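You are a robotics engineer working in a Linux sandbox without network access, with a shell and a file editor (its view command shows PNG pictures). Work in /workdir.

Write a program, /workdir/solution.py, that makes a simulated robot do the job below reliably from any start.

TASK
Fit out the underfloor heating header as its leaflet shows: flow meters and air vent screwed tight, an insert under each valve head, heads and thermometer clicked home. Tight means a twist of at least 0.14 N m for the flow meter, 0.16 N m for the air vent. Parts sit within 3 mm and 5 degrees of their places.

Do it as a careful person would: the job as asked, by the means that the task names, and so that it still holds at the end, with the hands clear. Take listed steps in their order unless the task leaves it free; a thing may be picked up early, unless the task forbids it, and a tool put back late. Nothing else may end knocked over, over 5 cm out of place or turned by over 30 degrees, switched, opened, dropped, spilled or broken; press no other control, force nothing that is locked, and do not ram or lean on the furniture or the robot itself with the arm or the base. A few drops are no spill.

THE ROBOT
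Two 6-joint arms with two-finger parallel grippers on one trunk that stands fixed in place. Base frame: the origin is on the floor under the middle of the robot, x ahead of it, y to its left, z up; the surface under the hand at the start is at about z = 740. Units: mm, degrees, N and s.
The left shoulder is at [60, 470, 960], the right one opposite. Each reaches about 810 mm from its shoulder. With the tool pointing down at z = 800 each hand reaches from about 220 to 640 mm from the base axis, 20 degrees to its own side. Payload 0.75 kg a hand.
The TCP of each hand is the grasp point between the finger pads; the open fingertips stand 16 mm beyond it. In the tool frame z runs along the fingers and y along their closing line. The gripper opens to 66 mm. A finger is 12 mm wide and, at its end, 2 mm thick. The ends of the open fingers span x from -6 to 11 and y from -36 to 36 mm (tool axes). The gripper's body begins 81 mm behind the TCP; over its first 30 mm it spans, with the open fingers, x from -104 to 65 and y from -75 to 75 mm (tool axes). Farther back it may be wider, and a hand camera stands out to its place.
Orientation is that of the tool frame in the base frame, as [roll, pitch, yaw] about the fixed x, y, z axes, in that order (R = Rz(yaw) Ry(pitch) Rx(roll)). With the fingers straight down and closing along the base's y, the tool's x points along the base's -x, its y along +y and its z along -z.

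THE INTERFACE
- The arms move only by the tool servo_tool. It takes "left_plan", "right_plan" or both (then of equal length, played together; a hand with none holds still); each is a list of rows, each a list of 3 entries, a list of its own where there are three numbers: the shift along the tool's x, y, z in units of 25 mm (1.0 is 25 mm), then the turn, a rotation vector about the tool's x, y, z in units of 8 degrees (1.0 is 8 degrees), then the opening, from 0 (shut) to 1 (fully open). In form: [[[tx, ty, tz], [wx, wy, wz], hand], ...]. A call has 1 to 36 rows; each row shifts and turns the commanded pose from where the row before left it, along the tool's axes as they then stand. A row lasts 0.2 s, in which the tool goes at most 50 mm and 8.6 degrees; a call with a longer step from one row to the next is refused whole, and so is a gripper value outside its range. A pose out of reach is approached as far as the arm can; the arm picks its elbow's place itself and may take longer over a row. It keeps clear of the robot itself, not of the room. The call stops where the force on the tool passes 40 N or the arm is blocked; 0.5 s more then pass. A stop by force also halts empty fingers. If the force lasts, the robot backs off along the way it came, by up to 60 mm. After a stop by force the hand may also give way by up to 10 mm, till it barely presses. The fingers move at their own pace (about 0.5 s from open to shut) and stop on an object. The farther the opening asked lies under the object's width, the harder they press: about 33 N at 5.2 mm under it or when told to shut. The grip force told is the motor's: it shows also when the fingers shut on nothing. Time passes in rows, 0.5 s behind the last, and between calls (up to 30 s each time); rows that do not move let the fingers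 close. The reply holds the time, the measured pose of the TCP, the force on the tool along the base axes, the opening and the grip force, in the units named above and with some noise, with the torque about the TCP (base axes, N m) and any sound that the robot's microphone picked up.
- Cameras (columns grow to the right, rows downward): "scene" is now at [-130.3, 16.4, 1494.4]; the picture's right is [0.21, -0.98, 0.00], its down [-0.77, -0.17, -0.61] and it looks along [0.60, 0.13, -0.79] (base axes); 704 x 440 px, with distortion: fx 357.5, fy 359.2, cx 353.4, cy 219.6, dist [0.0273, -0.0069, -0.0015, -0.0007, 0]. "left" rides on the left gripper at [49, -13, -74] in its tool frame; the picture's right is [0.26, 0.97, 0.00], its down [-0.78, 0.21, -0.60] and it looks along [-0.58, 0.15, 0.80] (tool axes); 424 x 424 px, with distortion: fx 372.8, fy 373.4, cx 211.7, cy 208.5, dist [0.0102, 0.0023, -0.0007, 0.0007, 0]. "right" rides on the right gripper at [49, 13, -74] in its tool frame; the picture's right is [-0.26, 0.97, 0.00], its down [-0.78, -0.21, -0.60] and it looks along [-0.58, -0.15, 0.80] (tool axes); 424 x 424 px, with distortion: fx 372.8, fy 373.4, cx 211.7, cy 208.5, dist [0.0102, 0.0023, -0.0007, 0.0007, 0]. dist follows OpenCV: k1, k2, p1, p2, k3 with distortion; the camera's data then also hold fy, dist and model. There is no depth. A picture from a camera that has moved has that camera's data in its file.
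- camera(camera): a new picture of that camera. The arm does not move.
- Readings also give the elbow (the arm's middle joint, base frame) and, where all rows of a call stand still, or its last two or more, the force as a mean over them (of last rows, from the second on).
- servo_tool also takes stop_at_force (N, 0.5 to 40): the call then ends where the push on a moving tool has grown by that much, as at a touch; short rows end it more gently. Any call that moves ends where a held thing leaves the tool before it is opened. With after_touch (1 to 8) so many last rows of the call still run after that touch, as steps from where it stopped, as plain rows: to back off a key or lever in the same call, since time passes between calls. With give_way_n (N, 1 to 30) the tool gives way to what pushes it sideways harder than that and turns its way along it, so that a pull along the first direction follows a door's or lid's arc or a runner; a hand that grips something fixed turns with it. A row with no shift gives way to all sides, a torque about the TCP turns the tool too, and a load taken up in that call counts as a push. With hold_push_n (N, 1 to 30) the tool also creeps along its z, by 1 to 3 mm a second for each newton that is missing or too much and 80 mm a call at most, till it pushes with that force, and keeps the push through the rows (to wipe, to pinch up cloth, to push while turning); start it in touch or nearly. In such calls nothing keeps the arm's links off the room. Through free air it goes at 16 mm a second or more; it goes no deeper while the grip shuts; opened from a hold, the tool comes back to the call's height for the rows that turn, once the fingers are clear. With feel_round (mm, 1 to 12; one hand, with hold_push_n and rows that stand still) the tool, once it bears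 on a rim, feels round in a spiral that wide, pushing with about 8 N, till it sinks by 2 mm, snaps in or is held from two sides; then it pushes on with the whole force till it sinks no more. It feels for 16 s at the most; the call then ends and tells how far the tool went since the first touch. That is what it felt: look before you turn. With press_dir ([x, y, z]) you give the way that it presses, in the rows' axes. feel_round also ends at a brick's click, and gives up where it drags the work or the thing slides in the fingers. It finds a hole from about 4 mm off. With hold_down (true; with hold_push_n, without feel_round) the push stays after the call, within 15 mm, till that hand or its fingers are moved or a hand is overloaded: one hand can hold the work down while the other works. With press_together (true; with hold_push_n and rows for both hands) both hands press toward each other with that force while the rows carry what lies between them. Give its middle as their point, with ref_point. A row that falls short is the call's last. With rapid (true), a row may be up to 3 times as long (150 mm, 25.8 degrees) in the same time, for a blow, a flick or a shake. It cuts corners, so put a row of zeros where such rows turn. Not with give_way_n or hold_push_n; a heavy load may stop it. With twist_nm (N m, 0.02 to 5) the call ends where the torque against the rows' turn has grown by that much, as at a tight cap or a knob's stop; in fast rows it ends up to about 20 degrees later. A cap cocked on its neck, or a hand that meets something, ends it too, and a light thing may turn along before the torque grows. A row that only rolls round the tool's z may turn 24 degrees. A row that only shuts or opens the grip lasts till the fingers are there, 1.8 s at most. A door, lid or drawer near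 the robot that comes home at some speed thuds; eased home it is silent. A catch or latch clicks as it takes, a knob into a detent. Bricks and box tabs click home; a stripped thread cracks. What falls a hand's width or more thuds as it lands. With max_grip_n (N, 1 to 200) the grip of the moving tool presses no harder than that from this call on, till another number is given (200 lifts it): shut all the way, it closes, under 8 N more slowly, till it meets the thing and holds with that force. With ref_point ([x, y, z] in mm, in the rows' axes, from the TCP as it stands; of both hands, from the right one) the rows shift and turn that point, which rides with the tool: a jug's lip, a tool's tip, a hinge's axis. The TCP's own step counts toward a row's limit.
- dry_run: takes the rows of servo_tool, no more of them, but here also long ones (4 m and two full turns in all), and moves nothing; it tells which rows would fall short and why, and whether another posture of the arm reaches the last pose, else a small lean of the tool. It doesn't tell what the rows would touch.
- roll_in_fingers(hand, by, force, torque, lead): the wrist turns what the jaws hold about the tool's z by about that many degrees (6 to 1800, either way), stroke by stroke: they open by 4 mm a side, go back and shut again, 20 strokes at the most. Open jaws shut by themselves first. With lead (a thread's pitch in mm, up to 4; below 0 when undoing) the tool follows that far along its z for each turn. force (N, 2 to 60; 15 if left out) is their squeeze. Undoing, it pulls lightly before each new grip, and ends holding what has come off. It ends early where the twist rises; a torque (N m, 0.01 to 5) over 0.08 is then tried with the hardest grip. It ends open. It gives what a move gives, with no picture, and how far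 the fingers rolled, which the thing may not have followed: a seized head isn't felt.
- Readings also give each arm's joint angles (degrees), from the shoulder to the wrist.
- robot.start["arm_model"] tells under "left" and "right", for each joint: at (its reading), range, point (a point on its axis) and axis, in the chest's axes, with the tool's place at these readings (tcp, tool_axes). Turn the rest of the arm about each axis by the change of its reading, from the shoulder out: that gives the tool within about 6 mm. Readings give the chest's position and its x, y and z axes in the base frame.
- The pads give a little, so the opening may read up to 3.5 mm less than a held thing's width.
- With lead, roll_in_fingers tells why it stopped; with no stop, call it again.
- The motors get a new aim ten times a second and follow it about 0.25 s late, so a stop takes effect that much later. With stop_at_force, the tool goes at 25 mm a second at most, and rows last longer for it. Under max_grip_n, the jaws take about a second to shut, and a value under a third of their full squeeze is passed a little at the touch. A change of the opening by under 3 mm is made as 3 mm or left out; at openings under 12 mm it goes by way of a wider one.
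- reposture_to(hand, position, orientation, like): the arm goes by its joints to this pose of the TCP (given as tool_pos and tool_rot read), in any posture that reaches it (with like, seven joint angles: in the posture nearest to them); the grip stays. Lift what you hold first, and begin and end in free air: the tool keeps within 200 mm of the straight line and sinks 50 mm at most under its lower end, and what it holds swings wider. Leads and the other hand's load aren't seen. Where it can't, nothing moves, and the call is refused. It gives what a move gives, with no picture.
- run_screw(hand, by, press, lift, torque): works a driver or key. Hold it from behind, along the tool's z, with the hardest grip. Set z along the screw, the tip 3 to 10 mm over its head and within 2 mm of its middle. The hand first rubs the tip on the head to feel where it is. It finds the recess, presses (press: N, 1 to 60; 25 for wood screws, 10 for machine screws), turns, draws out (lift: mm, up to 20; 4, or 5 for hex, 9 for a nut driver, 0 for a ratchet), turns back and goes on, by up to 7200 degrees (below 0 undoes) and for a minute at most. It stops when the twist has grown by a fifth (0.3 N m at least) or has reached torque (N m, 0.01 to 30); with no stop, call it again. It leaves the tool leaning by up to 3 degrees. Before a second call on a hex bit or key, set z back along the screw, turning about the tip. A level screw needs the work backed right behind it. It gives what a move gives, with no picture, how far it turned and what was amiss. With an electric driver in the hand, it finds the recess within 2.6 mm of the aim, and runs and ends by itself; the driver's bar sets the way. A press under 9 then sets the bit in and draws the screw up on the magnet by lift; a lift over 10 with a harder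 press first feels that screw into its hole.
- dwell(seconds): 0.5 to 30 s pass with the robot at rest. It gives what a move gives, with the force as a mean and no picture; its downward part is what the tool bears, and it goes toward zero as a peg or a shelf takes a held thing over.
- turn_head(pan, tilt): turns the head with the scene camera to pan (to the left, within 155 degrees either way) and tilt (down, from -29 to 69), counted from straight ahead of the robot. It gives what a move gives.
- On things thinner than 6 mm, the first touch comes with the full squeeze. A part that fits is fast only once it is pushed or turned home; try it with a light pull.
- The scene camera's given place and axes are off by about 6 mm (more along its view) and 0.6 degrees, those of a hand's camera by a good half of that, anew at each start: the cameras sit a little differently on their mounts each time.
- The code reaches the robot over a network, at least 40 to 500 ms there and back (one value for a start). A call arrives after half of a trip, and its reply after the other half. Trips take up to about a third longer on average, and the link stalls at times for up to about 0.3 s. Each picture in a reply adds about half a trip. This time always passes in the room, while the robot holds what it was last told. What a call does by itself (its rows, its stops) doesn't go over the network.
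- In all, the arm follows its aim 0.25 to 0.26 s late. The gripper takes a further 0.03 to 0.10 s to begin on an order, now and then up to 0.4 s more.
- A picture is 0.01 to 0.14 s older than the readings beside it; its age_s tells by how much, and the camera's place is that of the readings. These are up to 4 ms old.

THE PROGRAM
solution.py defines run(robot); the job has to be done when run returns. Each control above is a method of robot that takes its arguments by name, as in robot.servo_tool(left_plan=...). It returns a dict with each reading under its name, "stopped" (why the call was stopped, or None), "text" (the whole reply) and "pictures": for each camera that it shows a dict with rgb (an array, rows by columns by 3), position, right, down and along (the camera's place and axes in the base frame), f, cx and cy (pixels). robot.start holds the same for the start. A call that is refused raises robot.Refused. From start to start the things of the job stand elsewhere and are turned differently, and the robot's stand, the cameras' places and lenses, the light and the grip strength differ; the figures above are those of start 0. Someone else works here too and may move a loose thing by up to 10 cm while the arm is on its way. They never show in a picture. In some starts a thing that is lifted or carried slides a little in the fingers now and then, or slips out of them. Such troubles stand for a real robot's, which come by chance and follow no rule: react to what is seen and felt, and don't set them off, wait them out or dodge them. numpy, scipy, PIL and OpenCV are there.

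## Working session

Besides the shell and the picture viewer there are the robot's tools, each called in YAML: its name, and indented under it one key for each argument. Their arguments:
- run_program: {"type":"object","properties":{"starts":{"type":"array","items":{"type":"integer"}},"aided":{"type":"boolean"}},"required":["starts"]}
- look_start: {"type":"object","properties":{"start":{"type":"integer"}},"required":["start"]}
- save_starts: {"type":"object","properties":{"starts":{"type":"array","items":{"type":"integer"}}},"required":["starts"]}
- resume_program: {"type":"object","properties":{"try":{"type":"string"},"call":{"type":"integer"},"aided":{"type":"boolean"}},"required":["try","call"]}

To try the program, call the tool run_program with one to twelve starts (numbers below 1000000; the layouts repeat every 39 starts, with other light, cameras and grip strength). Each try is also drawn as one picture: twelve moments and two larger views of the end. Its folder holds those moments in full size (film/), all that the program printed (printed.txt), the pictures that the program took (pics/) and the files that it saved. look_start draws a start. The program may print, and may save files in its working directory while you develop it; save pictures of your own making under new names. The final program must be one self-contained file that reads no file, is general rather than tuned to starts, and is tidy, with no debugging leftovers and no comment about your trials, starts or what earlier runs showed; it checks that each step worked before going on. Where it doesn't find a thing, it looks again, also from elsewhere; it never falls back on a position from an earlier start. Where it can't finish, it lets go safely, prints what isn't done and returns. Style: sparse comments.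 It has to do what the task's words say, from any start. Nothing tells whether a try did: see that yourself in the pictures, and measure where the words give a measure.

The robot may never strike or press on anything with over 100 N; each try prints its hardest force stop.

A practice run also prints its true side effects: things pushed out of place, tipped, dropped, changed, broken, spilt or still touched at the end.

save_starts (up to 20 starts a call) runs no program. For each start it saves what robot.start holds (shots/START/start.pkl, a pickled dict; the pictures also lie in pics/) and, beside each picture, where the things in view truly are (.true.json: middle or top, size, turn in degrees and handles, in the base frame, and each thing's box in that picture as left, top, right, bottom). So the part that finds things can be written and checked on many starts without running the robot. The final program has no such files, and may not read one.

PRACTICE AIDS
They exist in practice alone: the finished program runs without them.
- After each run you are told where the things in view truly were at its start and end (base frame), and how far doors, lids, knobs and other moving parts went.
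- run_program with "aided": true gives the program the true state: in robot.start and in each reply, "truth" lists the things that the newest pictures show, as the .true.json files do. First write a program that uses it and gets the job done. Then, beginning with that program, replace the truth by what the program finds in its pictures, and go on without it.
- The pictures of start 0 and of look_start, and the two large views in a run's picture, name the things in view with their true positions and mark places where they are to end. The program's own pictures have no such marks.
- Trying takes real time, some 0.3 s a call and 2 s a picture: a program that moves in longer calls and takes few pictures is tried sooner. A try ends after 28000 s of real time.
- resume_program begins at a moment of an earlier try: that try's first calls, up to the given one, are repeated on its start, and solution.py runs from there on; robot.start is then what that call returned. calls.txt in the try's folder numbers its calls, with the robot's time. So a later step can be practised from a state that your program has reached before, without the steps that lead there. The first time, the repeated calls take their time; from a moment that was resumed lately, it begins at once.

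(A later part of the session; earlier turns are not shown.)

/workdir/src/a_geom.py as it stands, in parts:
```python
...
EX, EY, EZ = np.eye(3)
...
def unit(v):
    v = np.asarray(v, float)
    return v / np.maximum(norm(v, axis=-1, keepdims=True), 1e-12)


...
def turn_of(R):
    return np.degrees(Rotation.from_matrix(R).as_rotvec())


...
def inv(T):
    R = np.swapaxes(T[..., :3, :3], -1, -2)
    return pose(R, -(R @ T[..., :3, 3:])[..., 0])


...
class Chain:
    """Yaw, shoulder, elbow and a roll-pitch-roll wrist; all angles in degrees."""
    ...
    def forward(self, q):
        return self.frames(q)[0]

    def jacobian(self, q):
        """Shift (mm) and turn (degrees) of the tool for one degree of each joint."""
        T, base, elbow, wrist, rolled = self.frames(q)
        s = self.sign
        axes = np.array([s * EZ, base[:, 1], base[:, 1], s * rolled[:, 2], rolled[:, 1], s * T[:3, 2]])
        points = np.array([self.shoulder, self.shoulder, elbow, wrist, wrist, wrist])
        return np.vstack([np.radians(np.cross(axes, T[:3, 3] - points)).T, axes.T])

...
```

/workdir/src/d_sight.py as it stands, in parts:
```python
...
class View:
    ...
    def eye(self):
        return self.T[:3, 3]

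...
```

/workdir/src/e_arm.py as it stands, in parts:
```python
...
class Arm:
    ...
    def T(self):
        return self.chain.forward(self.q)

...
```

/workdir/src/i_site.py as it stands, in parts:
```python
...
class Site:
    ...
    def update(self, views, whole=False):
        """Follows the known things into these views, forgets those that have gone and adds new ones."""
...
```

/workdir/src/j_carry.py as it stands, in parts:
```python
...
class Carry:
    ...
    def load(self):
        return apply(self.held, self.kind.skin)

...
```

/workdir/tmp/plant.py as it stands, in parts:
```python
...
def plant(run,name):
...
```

```bash
cd /workdir && export OMP_NUM_THREADS=1 OPENBLAS_NUM_THREADS=1 && cat > tmp/kp6.py <<'E'
exec(open('/workdir/tmp/plant.py').read())
out,cd=pickle.load(open('/workdir/runs/017_start0/exp.pkl','rb')); ch=Chain.__new__(Chain); ch.__dict__.update(cd)
X=[];Y=[]
for i,(tag,c,q,R,C,r) in enumerate(out):
    F=np.array(r.get('left_mean force',r['left_ft_force'])); M=np.array(r['left_wrist_torque'])
    if tag=='zero': c0,q0,R0=c,q,R; print('zero',q,c-q,F,M)
    elif tag[0]=='push':
        print(tag[1].round(),'F',F.round(),'M',M.round(1),'dlag',(c-q)-(c0-q0),'dp',(R[:3,3]-R0[:3,3]).round(1),'dr',turn_of(R[:3,:3]@R0[:3,:3].T).round(1)) if i<26 else 0
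        J=ch.jacobian(q); X.append((c-q)-(c0-q0)); Y.append(-(np.degrees(J[:3]).T@F/1000+J[3:].T@M))
X,Y=np.array(X),np.array(Y)
for j in range(6): f=np.polyfit(Y[:,j],X[:,j],1); print(j+1,1/f[0],f[1],np.corrcoef(X[:,j],Y[:,j])[0,1],X[:,j].std())
S=[o for o in out if isinstance(o[0],str) and o[0]!='zero']; ims=[]
for tag in('still','down','side','down1'):
    P=np.array([np.r_[b[3][:3,3]-b[4][:3,3],turn_of(b[3][:3,:3]@b[4][:3,:3].T)] for b in S if b[0]==tag]); print(tag); print((P-P[0]).T.round(1 if 1 else 2))
for tag in('J5','J1','J6'):
    P=np.array([b[2] for b in S if b[0]==tag]); j=int(tag[1])-1; print(tag,(P-P[0])[:,j],'others',(P-P[0]).std(0))
E
python3 tmp/kp6.py | sed 's/  */ /g'
```

```text
zero [41.38 44.7 74.33 -1.51 19.39 -1.51] [ 0.04 -1.68 -0.2 -0.62 -0.46 0.86] [-3.8 4. -4.5] [-0.12 -0.27 -0.02]
[ -0. -0. -18.] F [ 20. -17. 8.] M [0.2 0.3 0. ] dlag [-0.02 1.74 1.18 0.34 1.48 -0.35] dp [0. 0.2 0. ] dr [-0.1 -0.2 0.1]
[-0. -0. -9.] F [ 5. -4. 1.] M [-0.3 -0.2 -0. ] dlag [-0.08 0.91 0.54 0.87 0.75 -1.03] dp [-0.1 0.2 0.1] dr [-0. -0.1 0.3]
[ 0. 0. 14.] F [-17. 13. -10.] M [ 0.2 -0.4 0.2] dlag [ 0.02 -1.26 -1.23 -0.25 -0.69 0.09] dp [-0.1 0. 0. ] dr [-0.2 0. 0.1]
[11. -9. -0.] F [-14. 11. -3.] M [0.6 0.4 0.2] dlag [ 0.05 -0.21 -0.94 -0.5 -0.76 0.43] dp [-0.1 0. 0. ] dr [-0.2 0. -0. ]
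[-11. 9. 0.] F [ 8. -7. 0.] M [-0.2 -0.4 -0.1] dlag [-0.03 0.29 0.68 0.47 1.12 -0.62] dp [0. 0.2 0. ] dr [-0.1 -0.1 0.2]
[ 8. 9. -0.] F [-12. -9. -3.] M [ 0.3 -0.2 0.1] dlag [-3.2 0.04 -0.14 -0.79 0.19 0.16] dp [ 0. 0.2 -0.1] dr [-0.2 0. 0.1]
[-8. -9. 0.] F [ 9. 10. -0.] M [-0. 0. 0.2] dlag [ 3.12 0.04 -0.1 1.76 0.15 -1.44] dp [0. 0. 0.2] dr [ 0. -0.2 0.3]
[ 8. -7. -14.] F [ 4. -4. 5.] M [0.6 0.2 0.4] dlag [-0.03 1.19 0.31 0.35 0.53 -0.59] dp [0. 0.1 0.1] dr [-0.2 -0.1 0.2]
[ -8. 7. -14.] F [ 18. -17. 5.] M [-0.1 -0.5 0.1] dlag [ 0.05 1.58 1.42 -0.3 1.9 0.16] dp [-0.1 0.3 0.1] dr [-0.2 -0. 0.1]
[ 5. 6. -14.] F [ 1. -13. 5.] M [ 0. -0.6 0.2] dlag [-2.12 1.38 0.78 -0.64 1.4 0.16] dp [ 0. 0.2 -0.1] dr [-0.3 -0.1 0.1]
[ -5. -6. -14.] F [12. -0. 5.] M [ 0.2 -0.2 0.2] dlag [2.17 1.39 0.92 0.32 1.06 0. ] dp [-0.2 0.2 0.2] dr [-0.1 -0.1 0. ]
[ -0. -0. -20.] F [ 18. -16. 8.] M [ 0.2 -0.3 0.5] dlag [-0. 1.96 1.3 0.21 1.61 -0.29] dp [-0.1 0.3 0.1] dr [-0.1 -0.1 0.1]
zero [ 33.09 50.13 63.61 43.15 42.39 -72.17] [ 0.05 -1.66 -0.31 0.47 -0.17 -0.2 ] [ 2.6 -2.8 -1.6] [ 0.09 0.13 -0.15]
1 2.9905673167389764 -0.034377984516952294 0.9780815120823255 1.5689543643119044
2 5.770129941682893 0.3823309152770034 0.9756221997088653 0.9254690892870024
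3 8.085636384116 0.07819656139669909 0.9764927683700865 0.7886216050095987
4 1.2992049546986733 -0.1514524791775574 0.8398476140887563 0.8469882797785239
5 4.283191135300905 0.24753724366779767 0.8932681554887276 0.7639267027955706
6 0.31574248340613087 0.030541938248502796 0.5630938694537413 0.6134671974780733
still
[[ 0. 0. 0. 0. ]
 [ 0. 0. 0. 0. ]
 [ 0. -0.1 -0.1 -0.1]
 [ 0. 0. 0. 0. ]
 [ 0. 0. 0. 0. ]
 [ 0. 0. 0. 0. ]]
down
[[ 0. 0.3 0.2 0.1 0.2 0.2 0.2 0.6 0.6 0.6 0.6 0.6 0.7 0.3 0.3 0.5]
 [ 0. -0.6 -0.6 -0.4 -0.4 -0.4 -0.4 -0.6 -0.6 -0.6 -0.6 -0.6 -0.8 -0.1 -0.1 -0.3]
 [ 0. 0.2 0.3 0.2 0.3 0.6 0.8 0.1 0.3 0.5 0.7 1. 0.1 -0.8 -0.6 -0.2]
 [ 0. -0.1 -0.1 -0.1 -0.1 -0.1 -0.1 -0.1 -0.1 -0.1 -0.1 -0.1 -0.1 0. 0. -0.1]
 [ 0. -0.1 -0.1 -0.1 -0.1 -0.1 -0.1 -0.1 -0.1 -0.1 -0.1 -0.1 -0.1 0. 0. -0.1]
 [ 0. 0. 0. 0. 0. 0. 0. 0. 0. 0. 0. 0. 0. 0. 0. 0. ]]
side
[[ 0. -0.2 -0.3 -0.6 -0.8 -0.5 -0.7 -0.8 -1. -1.2 -1.3 -1.1 -1. -1.1 -0.9 -1. ]
 [ 0. -0.2 -0.4 0.1 -0.1 0.3 0.1 -0.1 -0.3 -0.5 -0.7 -0.4 -0.2 -0.4 -0.2 -0.3]
 [ 0. 0. 0. -0.9 -0.9 -1.4 -1.4 -1.4 -1.4 -1.4 -1.4 -1.6 -1.6 -1.6 -1.4 -1.4]
 [ 0. 0. 0. 0.1 0.1 0. 0. 0. 0. 0. 0. 0.1 0.1 0.1 0.1 0.1]
 [ 0. 0. 0. 0.1 0.1 0.1 0.1 0.1 0.1 0.1 0.1 0.2 0.2 0.2 0.2 0.2]
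 [ 0. 0. 0. -0. -0. -0.1 -0.1 -0.1 -0.1 -0.1 -0.1 -0.1 0. 0. 0. 0. ]]
down1
[[ 0. 0.4 0.6 0.7 0.5 0.7 0.6 0. 0.2 0.4]
 [ 0. -0.4 -0.6 -0.6 -0.3 -0.4 -0.4 0.1 0. 0.1]
 [ 0. -0.3 0.7 0.6 0.8 1.1 0.6 -0.2 0.5 0.3]
 [ 0. -0.1 -0.1 -0.1 -0.1 -0.1 -0.1 -0.1 -0.1 -0.1]
 [ 0. -0.1 -0.1 -0.1 -0.1 -0.1 -0.1 -0.1 -0.1 -0.1]
 [ 0. -0. -0. -0. -0. -0. -0. -0. -0. -0. ]]
J5 [ 0. 0. -0.09 -0.09 -0.09 0.07 0.07 0.07 0.07 0.13 0.25 0.25 0.25 1.14 1.14 1.14] others [0.07 0.02 0.14 0.45 0.43 0.53]
J1 [0. 0.17 0.23 0.24 0.24 0.36 0.47 0.58 0.69 0.69 0.85 0.91 1.04 1.09 1.11 1.34] others [0.39 0.03 0.06 0.31 0.15 0.34]
J6 [ 0. 0. 0.3 0.3 0.3 -0.04 0.28 1.27 1.32 1.32 1.32 1.27 1.61 1.61 0.69 0.4 ] others [0.03 0.01 0.01 0.43 0.04 0.6 ]
```

```bash
cd /workdir && export OMP_NUM_THREADS=1 OPENBLAS_NUM_THREADS=1 && cat > tmp/kp7.py <<'E'
exec(open('/workdir/tmp/plant.py').read())
out,cd=pickle.load(open('/workdir/runs/017_start0/exp.pkl','rb')); ch=Chain.__new__(Chain); ch.__dict__.update(cd)
S=[(c,q,np.array(r.get('left_mean force',r['left_ft_force'])),np.array(r['left_wrist_torque']),i>24) for i,(tag,c,q,R,C,r) in enumerate(out) if tag=='zero' or not isinstance(tag,str)]
def test(name,maps):
    A=[];b=[]
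    for c,q,F,M,p in S:
        J=ch.jacobian(q); Jl=np.degrees(J[:3])/1000; B=-maps(Jl,J[3:],q); n=len(B)
        A.append(np.c_[B*(c-q),np.eye(n)*p,np.eye(n)*(1-p)]); b.append(np.r_[F,M][:n])
    A=np.vstack(A); b=np.concatenate(b); x=np.linalg.lstsq(A,b,rcond=None)[0]; print(name,x[:6],(b-A@x).reshape(len(S),-1).std(0))
test('3x3',lambda Jl,Jr,q:np.c_[np.linalg.inv(Jl[:,:3].T),np.zeros((3,3))])
test('pinv',lambda Jl,Jr,q:np.linalg.pinv(Jl.T))
test('full',lambda Jl,Jr,q:np.linalg.inv(np.vstack([Jl,Jr]).T)[:3])
test('full6',lambda Jl,Jr,q:np.linalg.inv(np.vstack([Jl,Jr]).T))
for p in(0,1):
    T=[s for s in S if s[4]==p]; q=T[0][1]; u=unit((ch.forward(q)[:3,3]-ch.shoulder)*[1,1,0]); v=np.cross(EZ,u); Bm=np.array([u,v,EZ])
    X=np.array([np.r_[c-q,1] for c,q,*_ in T]); Y=np.array([np.r_[Bm@F,Bm@M] for _,_,F,M,_ in T]); W=np.linalg.lstsq(X,Y,rcond=None)[0]; print(W.T,(Y-X@W).std(0)); J=ch.jacobian(q); print('Jl',Bm@np.degrees(J[:3])/1000)
E
python3 tmp/kp7.py
```

```text
3x3 [2.85 3.86 6.31 0.   0.   0.  ] [5.02 3.52 2.49]
pinv [ 2.56  4.16  7.46  8.11  1.72 -0.  ] [4.87 3.37 1.87]
full [ 1.79  1.41  2.9  -1.49 -1.2   0.55] [4.34 3.26 1.91]
full6 [ 2.25  2.13  4.01  0.25  0.36 -0.48] [4.65 3.31 1.91 1.29 1.52 0.99]
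[[-5.1   2.2  -5.14 31.41 18.03 26.09  5.39]
 [ 3.53  0.1   0.24  3.32 -0.27  1.8   0.17]
 [-0.01  6.41 -4.13  1.78  3.02  0.69  7.93]
 [ 0.11  0.05 -0.27 -0.64  0.21 -0.35  0.14]
 [-0.26  0.71 -1.54  1.76  0.5   1.53  0.81]
 [ 0.04  0.31 -0.72  0.01  0.37  0.06  0.47]] [4.42 0.35 1.3  0.11 0.34 0.12]
Jl [[-0.   -0.12 -0.29 -0.   -0.15  0.  ]
 [-0.65  0.    0.   -0.07  0.01 -0.  ]
 [ 0.   -0.65 -0.39 -0.   -0.13  0.  ]]
[[ 0.44 -7.23 19.05 -8.47  2.57  7.11 -8.09]
 [ 4.61  0.58  2.07  0.06 -1.13  3.39 -0.61]
 [ 1.28  5.94  1.78 -0.08 -3.91  1.75  7.31]
 [-0.05 -0.23  0.26  0.12  0.15  0.11 -0.32]
 [ 0.23  0.05  0.09 -0.23 -0.71  0.44 -0.14]
 [ 0.   -0.33  0.23 -0.    0.21 -0.36 -0.34]] [5.11 1.02 1.1  0.11 0.19 0.17]
Jl [[ 0.   -0.12 -0.27  0.05 -0.15  0.  ]
 [-0.65 -0.02 -0.04 -0.09 -0.12  0.  ]
 [ 0.   -0.64 -0.37  0.08 -0.04 -0.  ]]
```

```bash
cd /workdir && ls && wc -l src/*.py tmp/*.py
```

```text
build.py
pics
runs
shots
solution.py
src
start0
tmp
   169 src/a_geom.py
   154 src/b_solids.py
   115 src/c_things.py
   187 src/d_sight.py
   258 src/e_arm.py
   110 src/f_calib.py
   160 src/g_find.py
   203 src/h_plan.py
   168 src/i_site.py
   180 src/j_carry.py
   163 src/k_job.py
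    43 tmp/ba.py
    26 tmp/base0.py
    51 tmp/base1.py
    23 tmp/col.py
     9 tmp/col2.py
    57 tmp/dev.py
    16 tmp/dist.py
    25 tmp/err2.py
    35 tmp/errfit.py
    34 tmp/exp1.py
    45 tmp/exp2.py
    23 tmp/exp3.py
    48 tmp/exp4.py
    31 tmp/exp5.py
    14 tmp/exp6.py
    24 tmp/exp7.py
    18 tmp/exp8.py
    44 tmp/exp_lag.py
    34 tmp/fing.py
     6 tmp/fing2.py
    29 tmp/fing3.py
    28 tmp/gauge.py
    24 tmp/gt.py
    39 tmp/hdr.py
     9 tmp/hdr2.py
    23 tmp/hdr3.py
    17 tmp/kp.py
     8 tmp/kp2.py
     5 tmp/kp3.py
     9 tmp/kp4.py
    17 tmp/kp5.py
    16 tmp/kp6.py
    16 tmp/kp7.py
    18 tmp/lag.py
    17 tmp/lag2.py
     8 tmp/lag3.py
    53 tmp/lib.py
     6 tmp/main.py
    13 tmp/mont.py
    14 tmp/o1.py
    12 tmp/o2.py
    20 tmp/p1.py
    46 tmp/p2.py
    22 tmp/plant.py
    13 tmp/rects.py
     6 tmp/s1.py
    65 tmp/sfm.py
    10 tmp/sheet.py
    15 tmp/t_find.py
    10 tmp/t_gain.py
    11 tmp/t_hdr.py
    29 tmp/t_plan.py
    18 tmp/t_st.py
     9 tmp/t_top.py
    28 tmp/views.py
    34 tmp/vw.py
  3190 total
```

```bash
cd /workdir && cat src/a_geom.py src/b_solids.py src/c_things.py
```

```text
import copy
import functools
import itertools

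import cv2
import numpy as np
from scipy.optimize import least_squares, nnls
from scipy.spatial import ConvexHull
from scipy.spatial.transform import Rotation

EX, EY, EZ = np.eye(3)
norm = np.linalg.norm


class Trouble(Exception):
    """A step did not work."""


# ---------------------------------------------------------------- geometry

def unit(v):
    v = np.asarray(v, float)
    return v / np.maximum(norm(v, axis=-1, keepdims=True), 1e-12)


def turn(v):
    return Rotation.from_rotvec(np.radians(v).reshape(-1, 3)).as_matrix().reshape(np.shape(v) + (3,))


def turn_of(R):
    return np.degrees(Rotation.from_matrix(R).as_rotvec())


def about(axis, deg):
    return turn(np.asarray(deg, float)[..., None] * axis)


def wrap(deg):
    return (deg + 180.0) % 360.0 - 180.0


def angle(a, b):
    return np.degrees(np.arccos(np.clip(np.sum(unit(a) * unit(b), -1), -1, 1)))


def heading(deg):
    a = np.radians(deg)
    return np.stack([np.cos(a), np.sin(a), 0 * a], -1)


def bearing(v):
    return np.degrees(np.arctan2(v[..., 1], v[..., 0]))


def pose(R=None, p=(0, 0, 0)):
    R, p = np.eye(3) if R is None else np.asarray(R), np.asarray(p, float)
    T = np.zeros(np.broadcast_shapes(R.shape[:-2], p.shape[:-1]) + (4, 4))
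    T[..., :3, :3], T[..., :3, 3], T[..., 3, 3] = R, p, 1
    return T


def inv(T):
    R = np.swapaxes(T[..., :3, :3], -1, -2)
    return pose(R, -(R @ T[..., :3, 3:])[..., 0])


def apply(T, P):
    return P @ np.swapaxes(T[..., :3, :3], -1, -2) + (T[..., None, :3, 3] if T.ndim > 2 else T[:3, 3])


def twist(x):
    return pose(turn(x[3:6]), x[:3])


def twist_of(T):
    return np.r_[T[:3, 3], turn_of(T[:3, :3])]


def shifted(T, d):
    return pose(T[..., :3, :3], T[..., :3, 3] + d)


def swing_to(a, b):
    """The shortest turn that takes direction a to direction b."""
    n = np.cross(a, b)
    if norm(n) < 1e-6:
        n = np.cross(a, [0.3, 0.5, 0.8])
    return turn(unit(n) * angle(a, b))


def along(p, axis):
    return pose(swing_to(EZ, axis), p)


def blend(A, B, f):
    f = np.asarray(f, float)[..., None]
    return pose(A[:3, :3] @ turn(f * turn_of(A[:3, :3].T @ B[:3, :3])), A[:3, 3] + f * (B[:3, 3] - A[:3, 3]))


def grid(*ranges):
    return np.stack(np.meshgrid(*ranges, indexing="ij"), -1).reshape(-1, len(ranges))


def span(reach, step):
    return np.arange(-reach, reach + step / 2, step)


# ---------------------------------------------------------------- kinematics

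JOINTS = [0, 1, 3, 4, 5, 6]


class Chain:
    """Yaw, shoulder, elbow and a roll-pitch-roll wrist; all angles in degrees."""

    def __init__(self, model, chest):
        at, point = np.array(model["at"])[JOINTS], np.array(model["point"])[JOINTS]
        self.limits = np.array(model["range"])[JOINTS]
        self.sign = np.sign(model["axis"][0][2])
        self.shoulder = point[1] + np.round(chest, -1)
        self.upper, self.fore = norm(point[2] - point[1]), norm(point[4] - point[2])
        self.hand = norm(model["tcp"] - point[4])
        upper = point[2] - point[1]
        self.crook = np.degrees(np.arctan2(upper @ heading(self.sign * at[0]), upper[2])) - at[1]

    def frames(self, q):
        q = np.asarray(q, float)
        base = about(EZ, self.sign * q[..., 0])
        elbow = self.shoulder + self.upper * (base @ about(EY, q[..., 1] + self.crook))[..., 2]
        fore = base @ about(EY, q[..., 1] + q[..., 2])
        wrist = elbow + self.fore * fore[..., 2]
        rolled = fore @ about(EZ, self.sign * q[..., 3])
        R = rolled @ about(EY, q[..., 4]) @ about(EZ, self.sign * q[..., 5])
        return pose(R, wrist + self.hand * R[..., 2]), base, elbow, wrist, rolled

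    def forward(self, q):
        return self.frames(q)[0]

    def jacobian(self, q):
        """Shift (mm) and turn (degrees) of the tool for one degree of each joint."""
        T, base, elbow, wrist, rolled = self.frames(q)
        s = self.sign
        axes = np.array([s * EZ, base[:, 1], base[:, 1], s * rolled[:, 2], rolled[:, 1], s * T[:3, 2]])
        points = np.array([self.shoulder, self.shoulder, elbow, wrist, wrist, wrist])
        return np.vstack([np.radians(np.cross(axes, T[:3, 3] - points)).T, axes.T])

    def load(self, q):
        """A rough measure of the weight that each joint bears."""
        T, base, elbow, wrist, rolled = self.frames(q)
        z = T[..., :3, 2]
        e, w, h = (np.sum((p - self.shoulder) * base[..., 0], -1) for p in (elbow, wrist, wrist + 80 * z))
        tip = [-np.cross(axis, z)[..., 2] for axis in (self.sign * rolled[..., 2], rolled[..., 1])]
        return np.stack([0 * e, (h + 0.4 * w + 0.8 * e) / 1000, (h + 0.4 * w - 1.4 * e) / 500, *tip, 0 * e], -1)

    def inverse(self, T):
        """Joint angles with the elbow up and the wrist bent down; NaN out of reach."""
        R = T[..., :3, :3]
        w = T[..., :3, 3] - self.hand * R[..., 2] - self.shoulder
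        d, a, b = norm(w, axis=-1), self.upper, self.fore
        with np.errstate(invalid="ignore"):
            bend = np.degrees(np.arccos((d * d - a * a - b * b) / (2 * a * b)))
            lift = np.degrees(np.arccos((d * d + a * a - b * b) / (2 * a * d)))
        slope = np.degrees(np.arccos(w[..., 2] / d)) - np.nan_to_num(lift)
        W = np.swapaxes(about(EZ, bearing(w)) @ about(EY, slope + np.nan_to_num(bend)), -1, -2) @ R
        roll = np.degrees(np.arctan2(W[..., 1, 2], W[..., 0, 2]))
        spin = np.degrees(np.arctan2(W[..., 2, 1], -W[..., 2, 0]))
        pitch = np.degrees(np.arccos(np.clip(W[..., 2, 2], -1, 1)))
        s = self.sign
        return np.stack([s * bearing(w), slope - self.crook, bend + self.crook, s * roll, pitch, s * spin], -1)
# ---------------------------------------------------------------- solids

TABLE, BRASS, BORE, STEEL, RED, BLUE, WOOD, WHITE, GREY, BLACK, GLASS, PAPER, HAND, MAT, OTHER = range(15)


class Round:
    """A cone or cylinder about the z axis of `at`; `bore` is (diameter, chamfer, material) of a hole in its top."""

    def __init__(self, stuff, z0, z1, d0, d1=None, at=None, bore=None):
        self.z, self.r = np.array([z0, z1], float), np.array([d0, d0 if d1 is None else d1]) / 2
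        self.stuff = np.array([stuff, stuff, bore[2] if bore else stuff])
        self.at = np.eye(4) if at is None else at
        self.back = inv(self.at)
        self.slope = (self.r[1] - self.r[0]) / (z1 - z0)
        self.middle = apply(self.at, EZ * self.z.mean())
        self.size = np.hypot(self.r.max(), (z1 - z0) / 2)
        self.mouth = [(z1, bore[0] / 2 + bore[1]), (z1 - bore[1], bore[0] / 2)] if bore else []

    def radius(self, z):
        return self.r[0] + self.slope * (z - self.z[0])

    def entry(self, eye, rays):
        o, d = apply(self.back, eye), rays @ self.at[:3, :3]

        def disc(z, r):
            t = (z - o[2]) / d[:, 2]
            return t, norm(o[:2] + t[:, None] * d[:, :2], axis=1) <= r

        r, k = self.radius(o[2]), self.slope * d[:, 2]
        a, b = d[:, 0] ** 2 + d[:, 1] ** 2 - k * k, d[:, :2] @ o[:2] - r * k
        with np.errstate(all="ignore"):
            side = (-b - np.sqrt(b * b - a * (o[:2] @ o[:2] - r * r))) / a
            z = o[2] + side * d[:, 2]
            end = (d[:, 2] < 0).astype(int)
            cap, on = disc(self.z[end], self.r[end])
            depth, face = np.where(on, cap, np.where((z >= self.z[0]) & (z <= self.z[1]), side, np.inf)), on.astype(int)
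            if self.mouth:
                on &= (end == 1) & disc(*self.mouth[0])[1]
                deep, through = disc(*self.mouth[1])
                depth[on], face[on] = deep[on], 1 + through[on]
        return depth, face

    def distance(self, P):
        P = apply(self.back, P)
        z = P[..., 2]
        out = np.hypot(P[..., 0], P[..., 1]) - self.radius(np.clip(z, *self.z))
        over = np.maximum(self.z[0] - z, z - self.z[1])
        return np.where((out > 0) & (over > 0), np.hypot(out, over), np.maximum(out, over))

    def edges(self, eye, step):
        o, P, D = apply(self.back, eye), [], []
        for z, r in [*zip(self.z, self.r), *self.mouth]:
            n = 2 * int(np.pi * r / step + 2)
            h = heading(np.arange(n) * 360 / n)
            P.append(r * h + z * EZ)
            D.append(np.cross(EZ, h))
        c = self.radius(o[2]) / max(norm(o[:2]), 1e-6)
        n = int((self.z[1] - self.z[0]) / step + 0.6)
        if abs(c) < 1 and n:
            z = self.z[0] + (np.arange(n) + 0.5) / n * (self.z[1] - self.z[0])
            for h in heading(bearing(o) + np.degrees(np.arccos(c)) * np.array([1, -1])):
                P.append(self.radius(z)[:, None] * h + z[:, None] * EZ)
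                D.append(np.tile(EZ + self.slope * h, (n, 1)))
        return apply(self.at, np.vstack(P)), np.vstack(D) @ self.at[:3, :3].T


class Facets:
    """The convex hull of some corners."""

    def __init__(self, stuff, corners):
        self.corners = np.array(corners, float)
        planes = ConvexHull(self.corners).equations
        self.planes = planes[np.unique(np.round(planes, 4) + 0.0, axis=0, return_index=True)[1]]
        self.stuff = np.full(len(self.planes), stuff)
        on = (np.abs(self.corners @ self.planes[:, :3].T + self.planes[:, 3]) < 1e-3).astype(int)
        self.lines = self.corners[np.argwhere(np.triu(on @ on.T >= 2, 1))]
        self.middle = self.corners.mean(0)
        self.size = norm(self.corners - self.middle, axis=1).max()

    def entry(self, eye, rays):
        rate = rays @ self.planes[:, :3].T + 1e-12
        t = -(self.planes[:, :3] @ eye + self.planes[:, 3]) / rate
        near = np.where(rate < 0, t, -np.inf)
        hit = near.max(1) < np.where(rate > 0, t, np.inf).min(1)
        return np.where(hit, near.max(1), np.inf), near.argmax(1)

    def distance(self, P):
        return (P @ self.planes[:, :3].T + self.planes[:, 3]).max(-1)

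    def edges(self, eye, step):
        P, D = [], []
        for a, b in self.lines:
            n = int(norm(b - a) / step + 0.6)
            P.append(a + (np.arange(n)[:, None] + 0.5) / max(n, 1) * (b - a))
            D.append(np.tile(b - a, (n, 1)))
        return np.vstack(P), unit(np.vstack(D))


def box(stuff, xs, ys, zs):
    return Facets(stuff, list(itertools.product(xs, ys, zs)))


def nut(stuff, z0, z1, across, at):
    ring = across / 2 * heading(np.arange(6) * 60.0)
    return Facets(stuff, apply(at, np.vstack([ring + z0 * EZ, ring + z1 * EZ])))


def lathe(z, steps, at=None):
    """Pieces stacked from z upward; a step is (stuff, length, diameter[, upper diameter])."""
    tops = z + np.cumsum([s[1] for s in steps])
    return [Round(s[0], top - s[1], top, *s[2:], at=at) for s, top in zip(steps, tops)]


class Body:
    """Pieces that stand at a pose."""

    def __init__(self, pieces, T=None):
        self.pieces, self.T = pieces, np.eye(4) if T is None else T


def gaps(P, bodies, cap=30.0):
    """Distance of each point to the nearest body, up to `cap`."""
    flat = P.reshape(-1, 3)
    gap = np.full(len(flat), cap)
    for body in bodies:
        middles, sizes = np.array([p.middle for p in body.pieces]), np.array([p.size for p in body.pieces])
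        middle = middles.mean(0)
        reach = (norm(middles - middle, axis=1) + sizes).max() + cap
        middle = apply(body.T, middle)
        i = np.flatnonzero(np.abs(flat[:, 1] - middle[1]) < reach)
        i = i[np.square(flat[i] - middle).sum(1) < reach ** 2]
        local = apply(inv(body.T), flat[i])
        for piece in body.pieces if len(i) else ():
            j = np.flatnonzero(np.square(local - piece.middle).sum(1) < (piece.size + cap) ** 2)
            gap[i[j]] = np.minimum(gap[i[j]], piece.distance(local[j]))
    return gap.reshape(P.shape[:-1])


def cast(bodies, eye, rays):
    """Depth, material, face and body that each ray meets first."""
    depth = np.full(len(rays), np.inf)
    stuff, face, owner = np.full(len(rays), OTHER), np.full(len(rays), -1), np.full(len(rays), -1)
    for k, body in enumerate(bodies):
        o, d = apply(inv(body.T), eye), rays @ body.T[:3, :3]
        for j, piece in enumerate(body.pieces):
            to = piece.middle - o
            room = to @ to - piece.size ** 2
            i = np.flatnonzero(d @ to > (np.sqrt(room) if room > 0 else -np.inf))
            if len(i):
                t, f = piece.entry(o, d[i])
                first = (t > 0) & (t < depth[i])
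                i = i[first]
                depth[i], stuff[i], face[i], owner[i] = t[first], piece.stuff[f[first]], f[first] + 100 * j + 100000 * k, k
    return depth, stuff, face, owner
# ---------------------------------------------------------------- the things of the job

TOP = 740.0
RIM, FLOW_X, RETURN_X = 81.0, 42.0, -42.0
LOOPS_Y, END_Y = (85.0, 30.0, -25.0), -95.0


def header_pieces():
    """The header, from the middle of its board on the table; x away from the robot."""
    pieces = [box(WOOD, (-85.2, 85.2), (-149.9, 149.9), (0, 12)),
              box(RED, (-2.5, 10.5), (-5, 65), (12, 12.4)), box(BLUE, (-80.5, -69.4), (-130, -60), (12, 12.4)),
              box(STEEL, (-66, 66), (105, 121), (12, 33.8)), box(STEEL, (-66, 66), (-68, -52), (12, 33.8))]
    for x, band, mouths in ((FLOW_X, RED, [(23.6, 13.8)] * 3 + [(21.6, 9.9)]),
                            (RETURN_X, BLUE, [(28, 16.2)] * 3 + [(17.6, 8.5)])):
        bar = along([x, 0, 45.1], EY)
        pieces += [Round(STEEL, -121.8, 124.8, 34, at=bar), Round(band, 104, 123, 34.4, at=bar),
                   nut(BRASS, 124.8, 145.9, 41.1, bar), nut(BRASS, -131.7, -121.8, 35.6, bar)]
        for y, (outer, inner) in zip(LOOPS_Y + (END_Y,), mouths):
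            pieces.append(Round(BRASS, 53, RIM, outer, at=pose(None, [x, y, 0]), bore=(inner, 0.3, BORE)))
        for y in LOOPS_Y:
            outlet = along([x, y, 45.1], np.sign(x) * EX)
            pieces += [nut(BRASS, 14.6, 23.9, 23.6, outlet), Round(BRASS, 23.9, 36, 17, at=outlet)]
    return pieces + [Round(BRASS, 60.7, 69.2, 35.9, at=pose(None, [RETURN_X, y, 0])) for y in LOOPS_Y]


HEADER = header_pieces()
LEAFLET = [Facets(PAPER, [(x, y, z) for x, z in ((116, 0), (268, 265), (312, 265), (312, 0)) for y in (-210, 210)])]
BENCH = [box(TABLE, (-250, 310), (-800, 800), (-30, 0))]
NEIGHBOURS = [box(OTHER, (-130, 40), (505, 800), (0, 35)), box(OTHER, (35, 110), (505, 620), (0, 85)),
              box(OTHER, (-130, 420), (610, 900), (0, 190)), box(OTHER, (-100, 30), (-800, -495), (0, 30)),
              box(OTHER, (-100, 110), (-900, -660), (0, 190)), box(OTHER, (310, 420), (-800, 800), (0, 40)),
              Facets(OTHER, apply(pose(None, [0, -738, 0]), LEAFLET[0].corners))]
BLOCKS = [[box(WOOD, (-55, 55), (-80, 80), (0, 20))], [box(WOOD, (-25, 25), (-62.5, 62.5), (0, 22))]]


class Kind:
    """A turned part; z runs from its lower end to its top.

    A grip is (z, diameter), the best one first; `rests` are the tilts at which it lies still on a table.
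    It is let go `proud` mm above its place."""

    def __init__(self, name, pieces, grips, rests, seated, proud, x, ys):
        self.name, self.pieces, self.grips, self.rests, self.proud = name, pieces, grips, rests, proud
        self.places = [np.array([x, y, seated]) for y in ys]
        self.length = max(p.middle[2] + np.ptp(p.z) / 2 for p in pieces)
        self.width = 2 * max(p.r.max() for p in pieces)
        self.middle = grips[0][0] * EZ
        self.skin = np.vstack([apply(p.at, r * heading(np.arange(0, 360, 30.0)) + z * EZ)
                               for p in pieces if np.ptp(p.z) > 1 for z, r in zip(p.z, p.r)])
        self.sides = self.side_views()

    def side_views(self):
        """Points, their materials and the area that show from each 10 degrees between above and below."""
        views = []
        for R in about(EY, np.arange(0, 181, 10.0)):
            rays = unit(grid(span(50, 1.3), span(22, 1.3), [-400]) @ R.T)
            eye = self.middle + 400 * R[:, 2]
            depth, stuff, _, _ = cast([Body(self.pieces)], eye, rays)
            image = stuff.reshape(len(span(50, 1.3)), -1).astype(np.uint8)
            even = cv2.morphologyEx(image, cv2.MORPH_GRADIENT, np.ones((3, 3))).ravel() == 0
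            hits = np.flatnonzero(np.isfinite(depth) & even)
            i = hits[np.linspace(0, len(hits) - 1, 64).astype(int)]
            views.append((eye + depth[i, None] * rays[i] - self.middle, stuff[i], np.isfinite(depth).sum() * 1.3 ** 2))
        return [np.array(x) for x in zip(*views)]

    def resting(self, tilt, yaw=0.0, spot=(0, 0, 0)):
        """Its pose when it lies with its middle over a spot."""
        R = about(EY, tilt)
        lift = -((self.skin - self.middle) @ R[2]).min()
        return pose(about(EZ, yaw), spot) @ pose(R, lift * EZ - R @ self.middle)


METER = Kind("flow meter",
             lathe(0, [(BRASS, 13.6, 12.9), (RED, 21, 25.8), (RED, 0.9, 25.8, 23.8), (GLASS, 34, 14.8), (GLASS, 2, 14.8, 11)])
             + [Round(BLACK, z - 0.35, z + 0.35, 15) for z in 41.8 + 6 * np.arange(5)],
             [(25, 26), (29, 26), (52, 15)], [90], 68.5, 4.6, FLOW_X, LOOPS_Y)
VENT = Kind("air vent",
            lathe(0, [(BRASS, 14, 9.2), (BRASS, 7.8, 21), (BRASS, 2, 27.2, 31.2), (BRASS, 38.2, 31.2), (BLACK, 9.4, 9.4)]),
            [(40, 31), (33, 31), (50, 31)], [90], 67, 4.6, FLOW_X, [END_Y])
INSERT = Kind("valve insert",
              lathe(0, [(BRASS, 18.1, 14.9), (BRASS, 8.9, 22), (STEEL, 8.5, 2.8)]) + [Round(BLACK, 3.8, 6.5, 15.3)],
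              [(23, 22), (25, 22)], [0, 79], 63, 3, RETURN_X, LOOPS_Y)
HEAD = Kind("valve head",
            [Round(WHITE, -46.7, 0, 40, at=pose(about(EX, 180)), bore=(30, 0.1, GREY)), Round(GREY, 3, 9, 40.2)]
            + lathe(46.7, [(WHITE, 3.3, 40, 33.5), (BLUE, 3, 17.4)]),
            [(28, 40), (36, 40)], [90, 0, 180], 69, 0, RETURN_X, LOOPS_Y)
THERMOMETER = Kind("thermometer", lathe(0, [(STEEL, 15, 7.6), (BLACK, 14, 40.2), (WHITE, 0.2, 37.4)]),
                   [(22, 40), (24, 40)], [0, 43, 90, 180], 66, 0, RETURN_X, [END_Y])
KINDS = [METER, VENT, INSERT, HEAD, THERMOMETER]


class Part(Body):
    def __init__(self, kind, T):
        super().__init__(kind.pieces, T)
        self.kind, self.quality, self.tries, self.moves, self.views = kind, 1.0, 0, 0, ()

    @property
    def middle(self):
        return apply(self.T, self.kind.middle)

    @property
    def axis(self):
        return self.T[:3, 2]

    @property
    def foot(self):
        return self.T[:3, 3]


def fingers(opening, back=-34.8, grow=0.0):
    """Both fingers in the tool frame, from their tips to z = back."""
    tip = np.array([(x, y, 16.2 + grow) for x in (-2.4 - grow, 7.5 + grow) for y in (-grow, 1.8 + grow)])
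    root = np.array([(x, y, -34.8) for x in (-20.6 - grow, 17.7 + grow) for y in (5.0 - grow, 24.4 + grow)])
    corners = np.vstack([tip, tip + (root - tip) * (16.2 - back) / 51]) + [0, opening / 2, 0]
    return [Facets(HAND, corners * [1, s, 1]) for s in (1, -1)]
```

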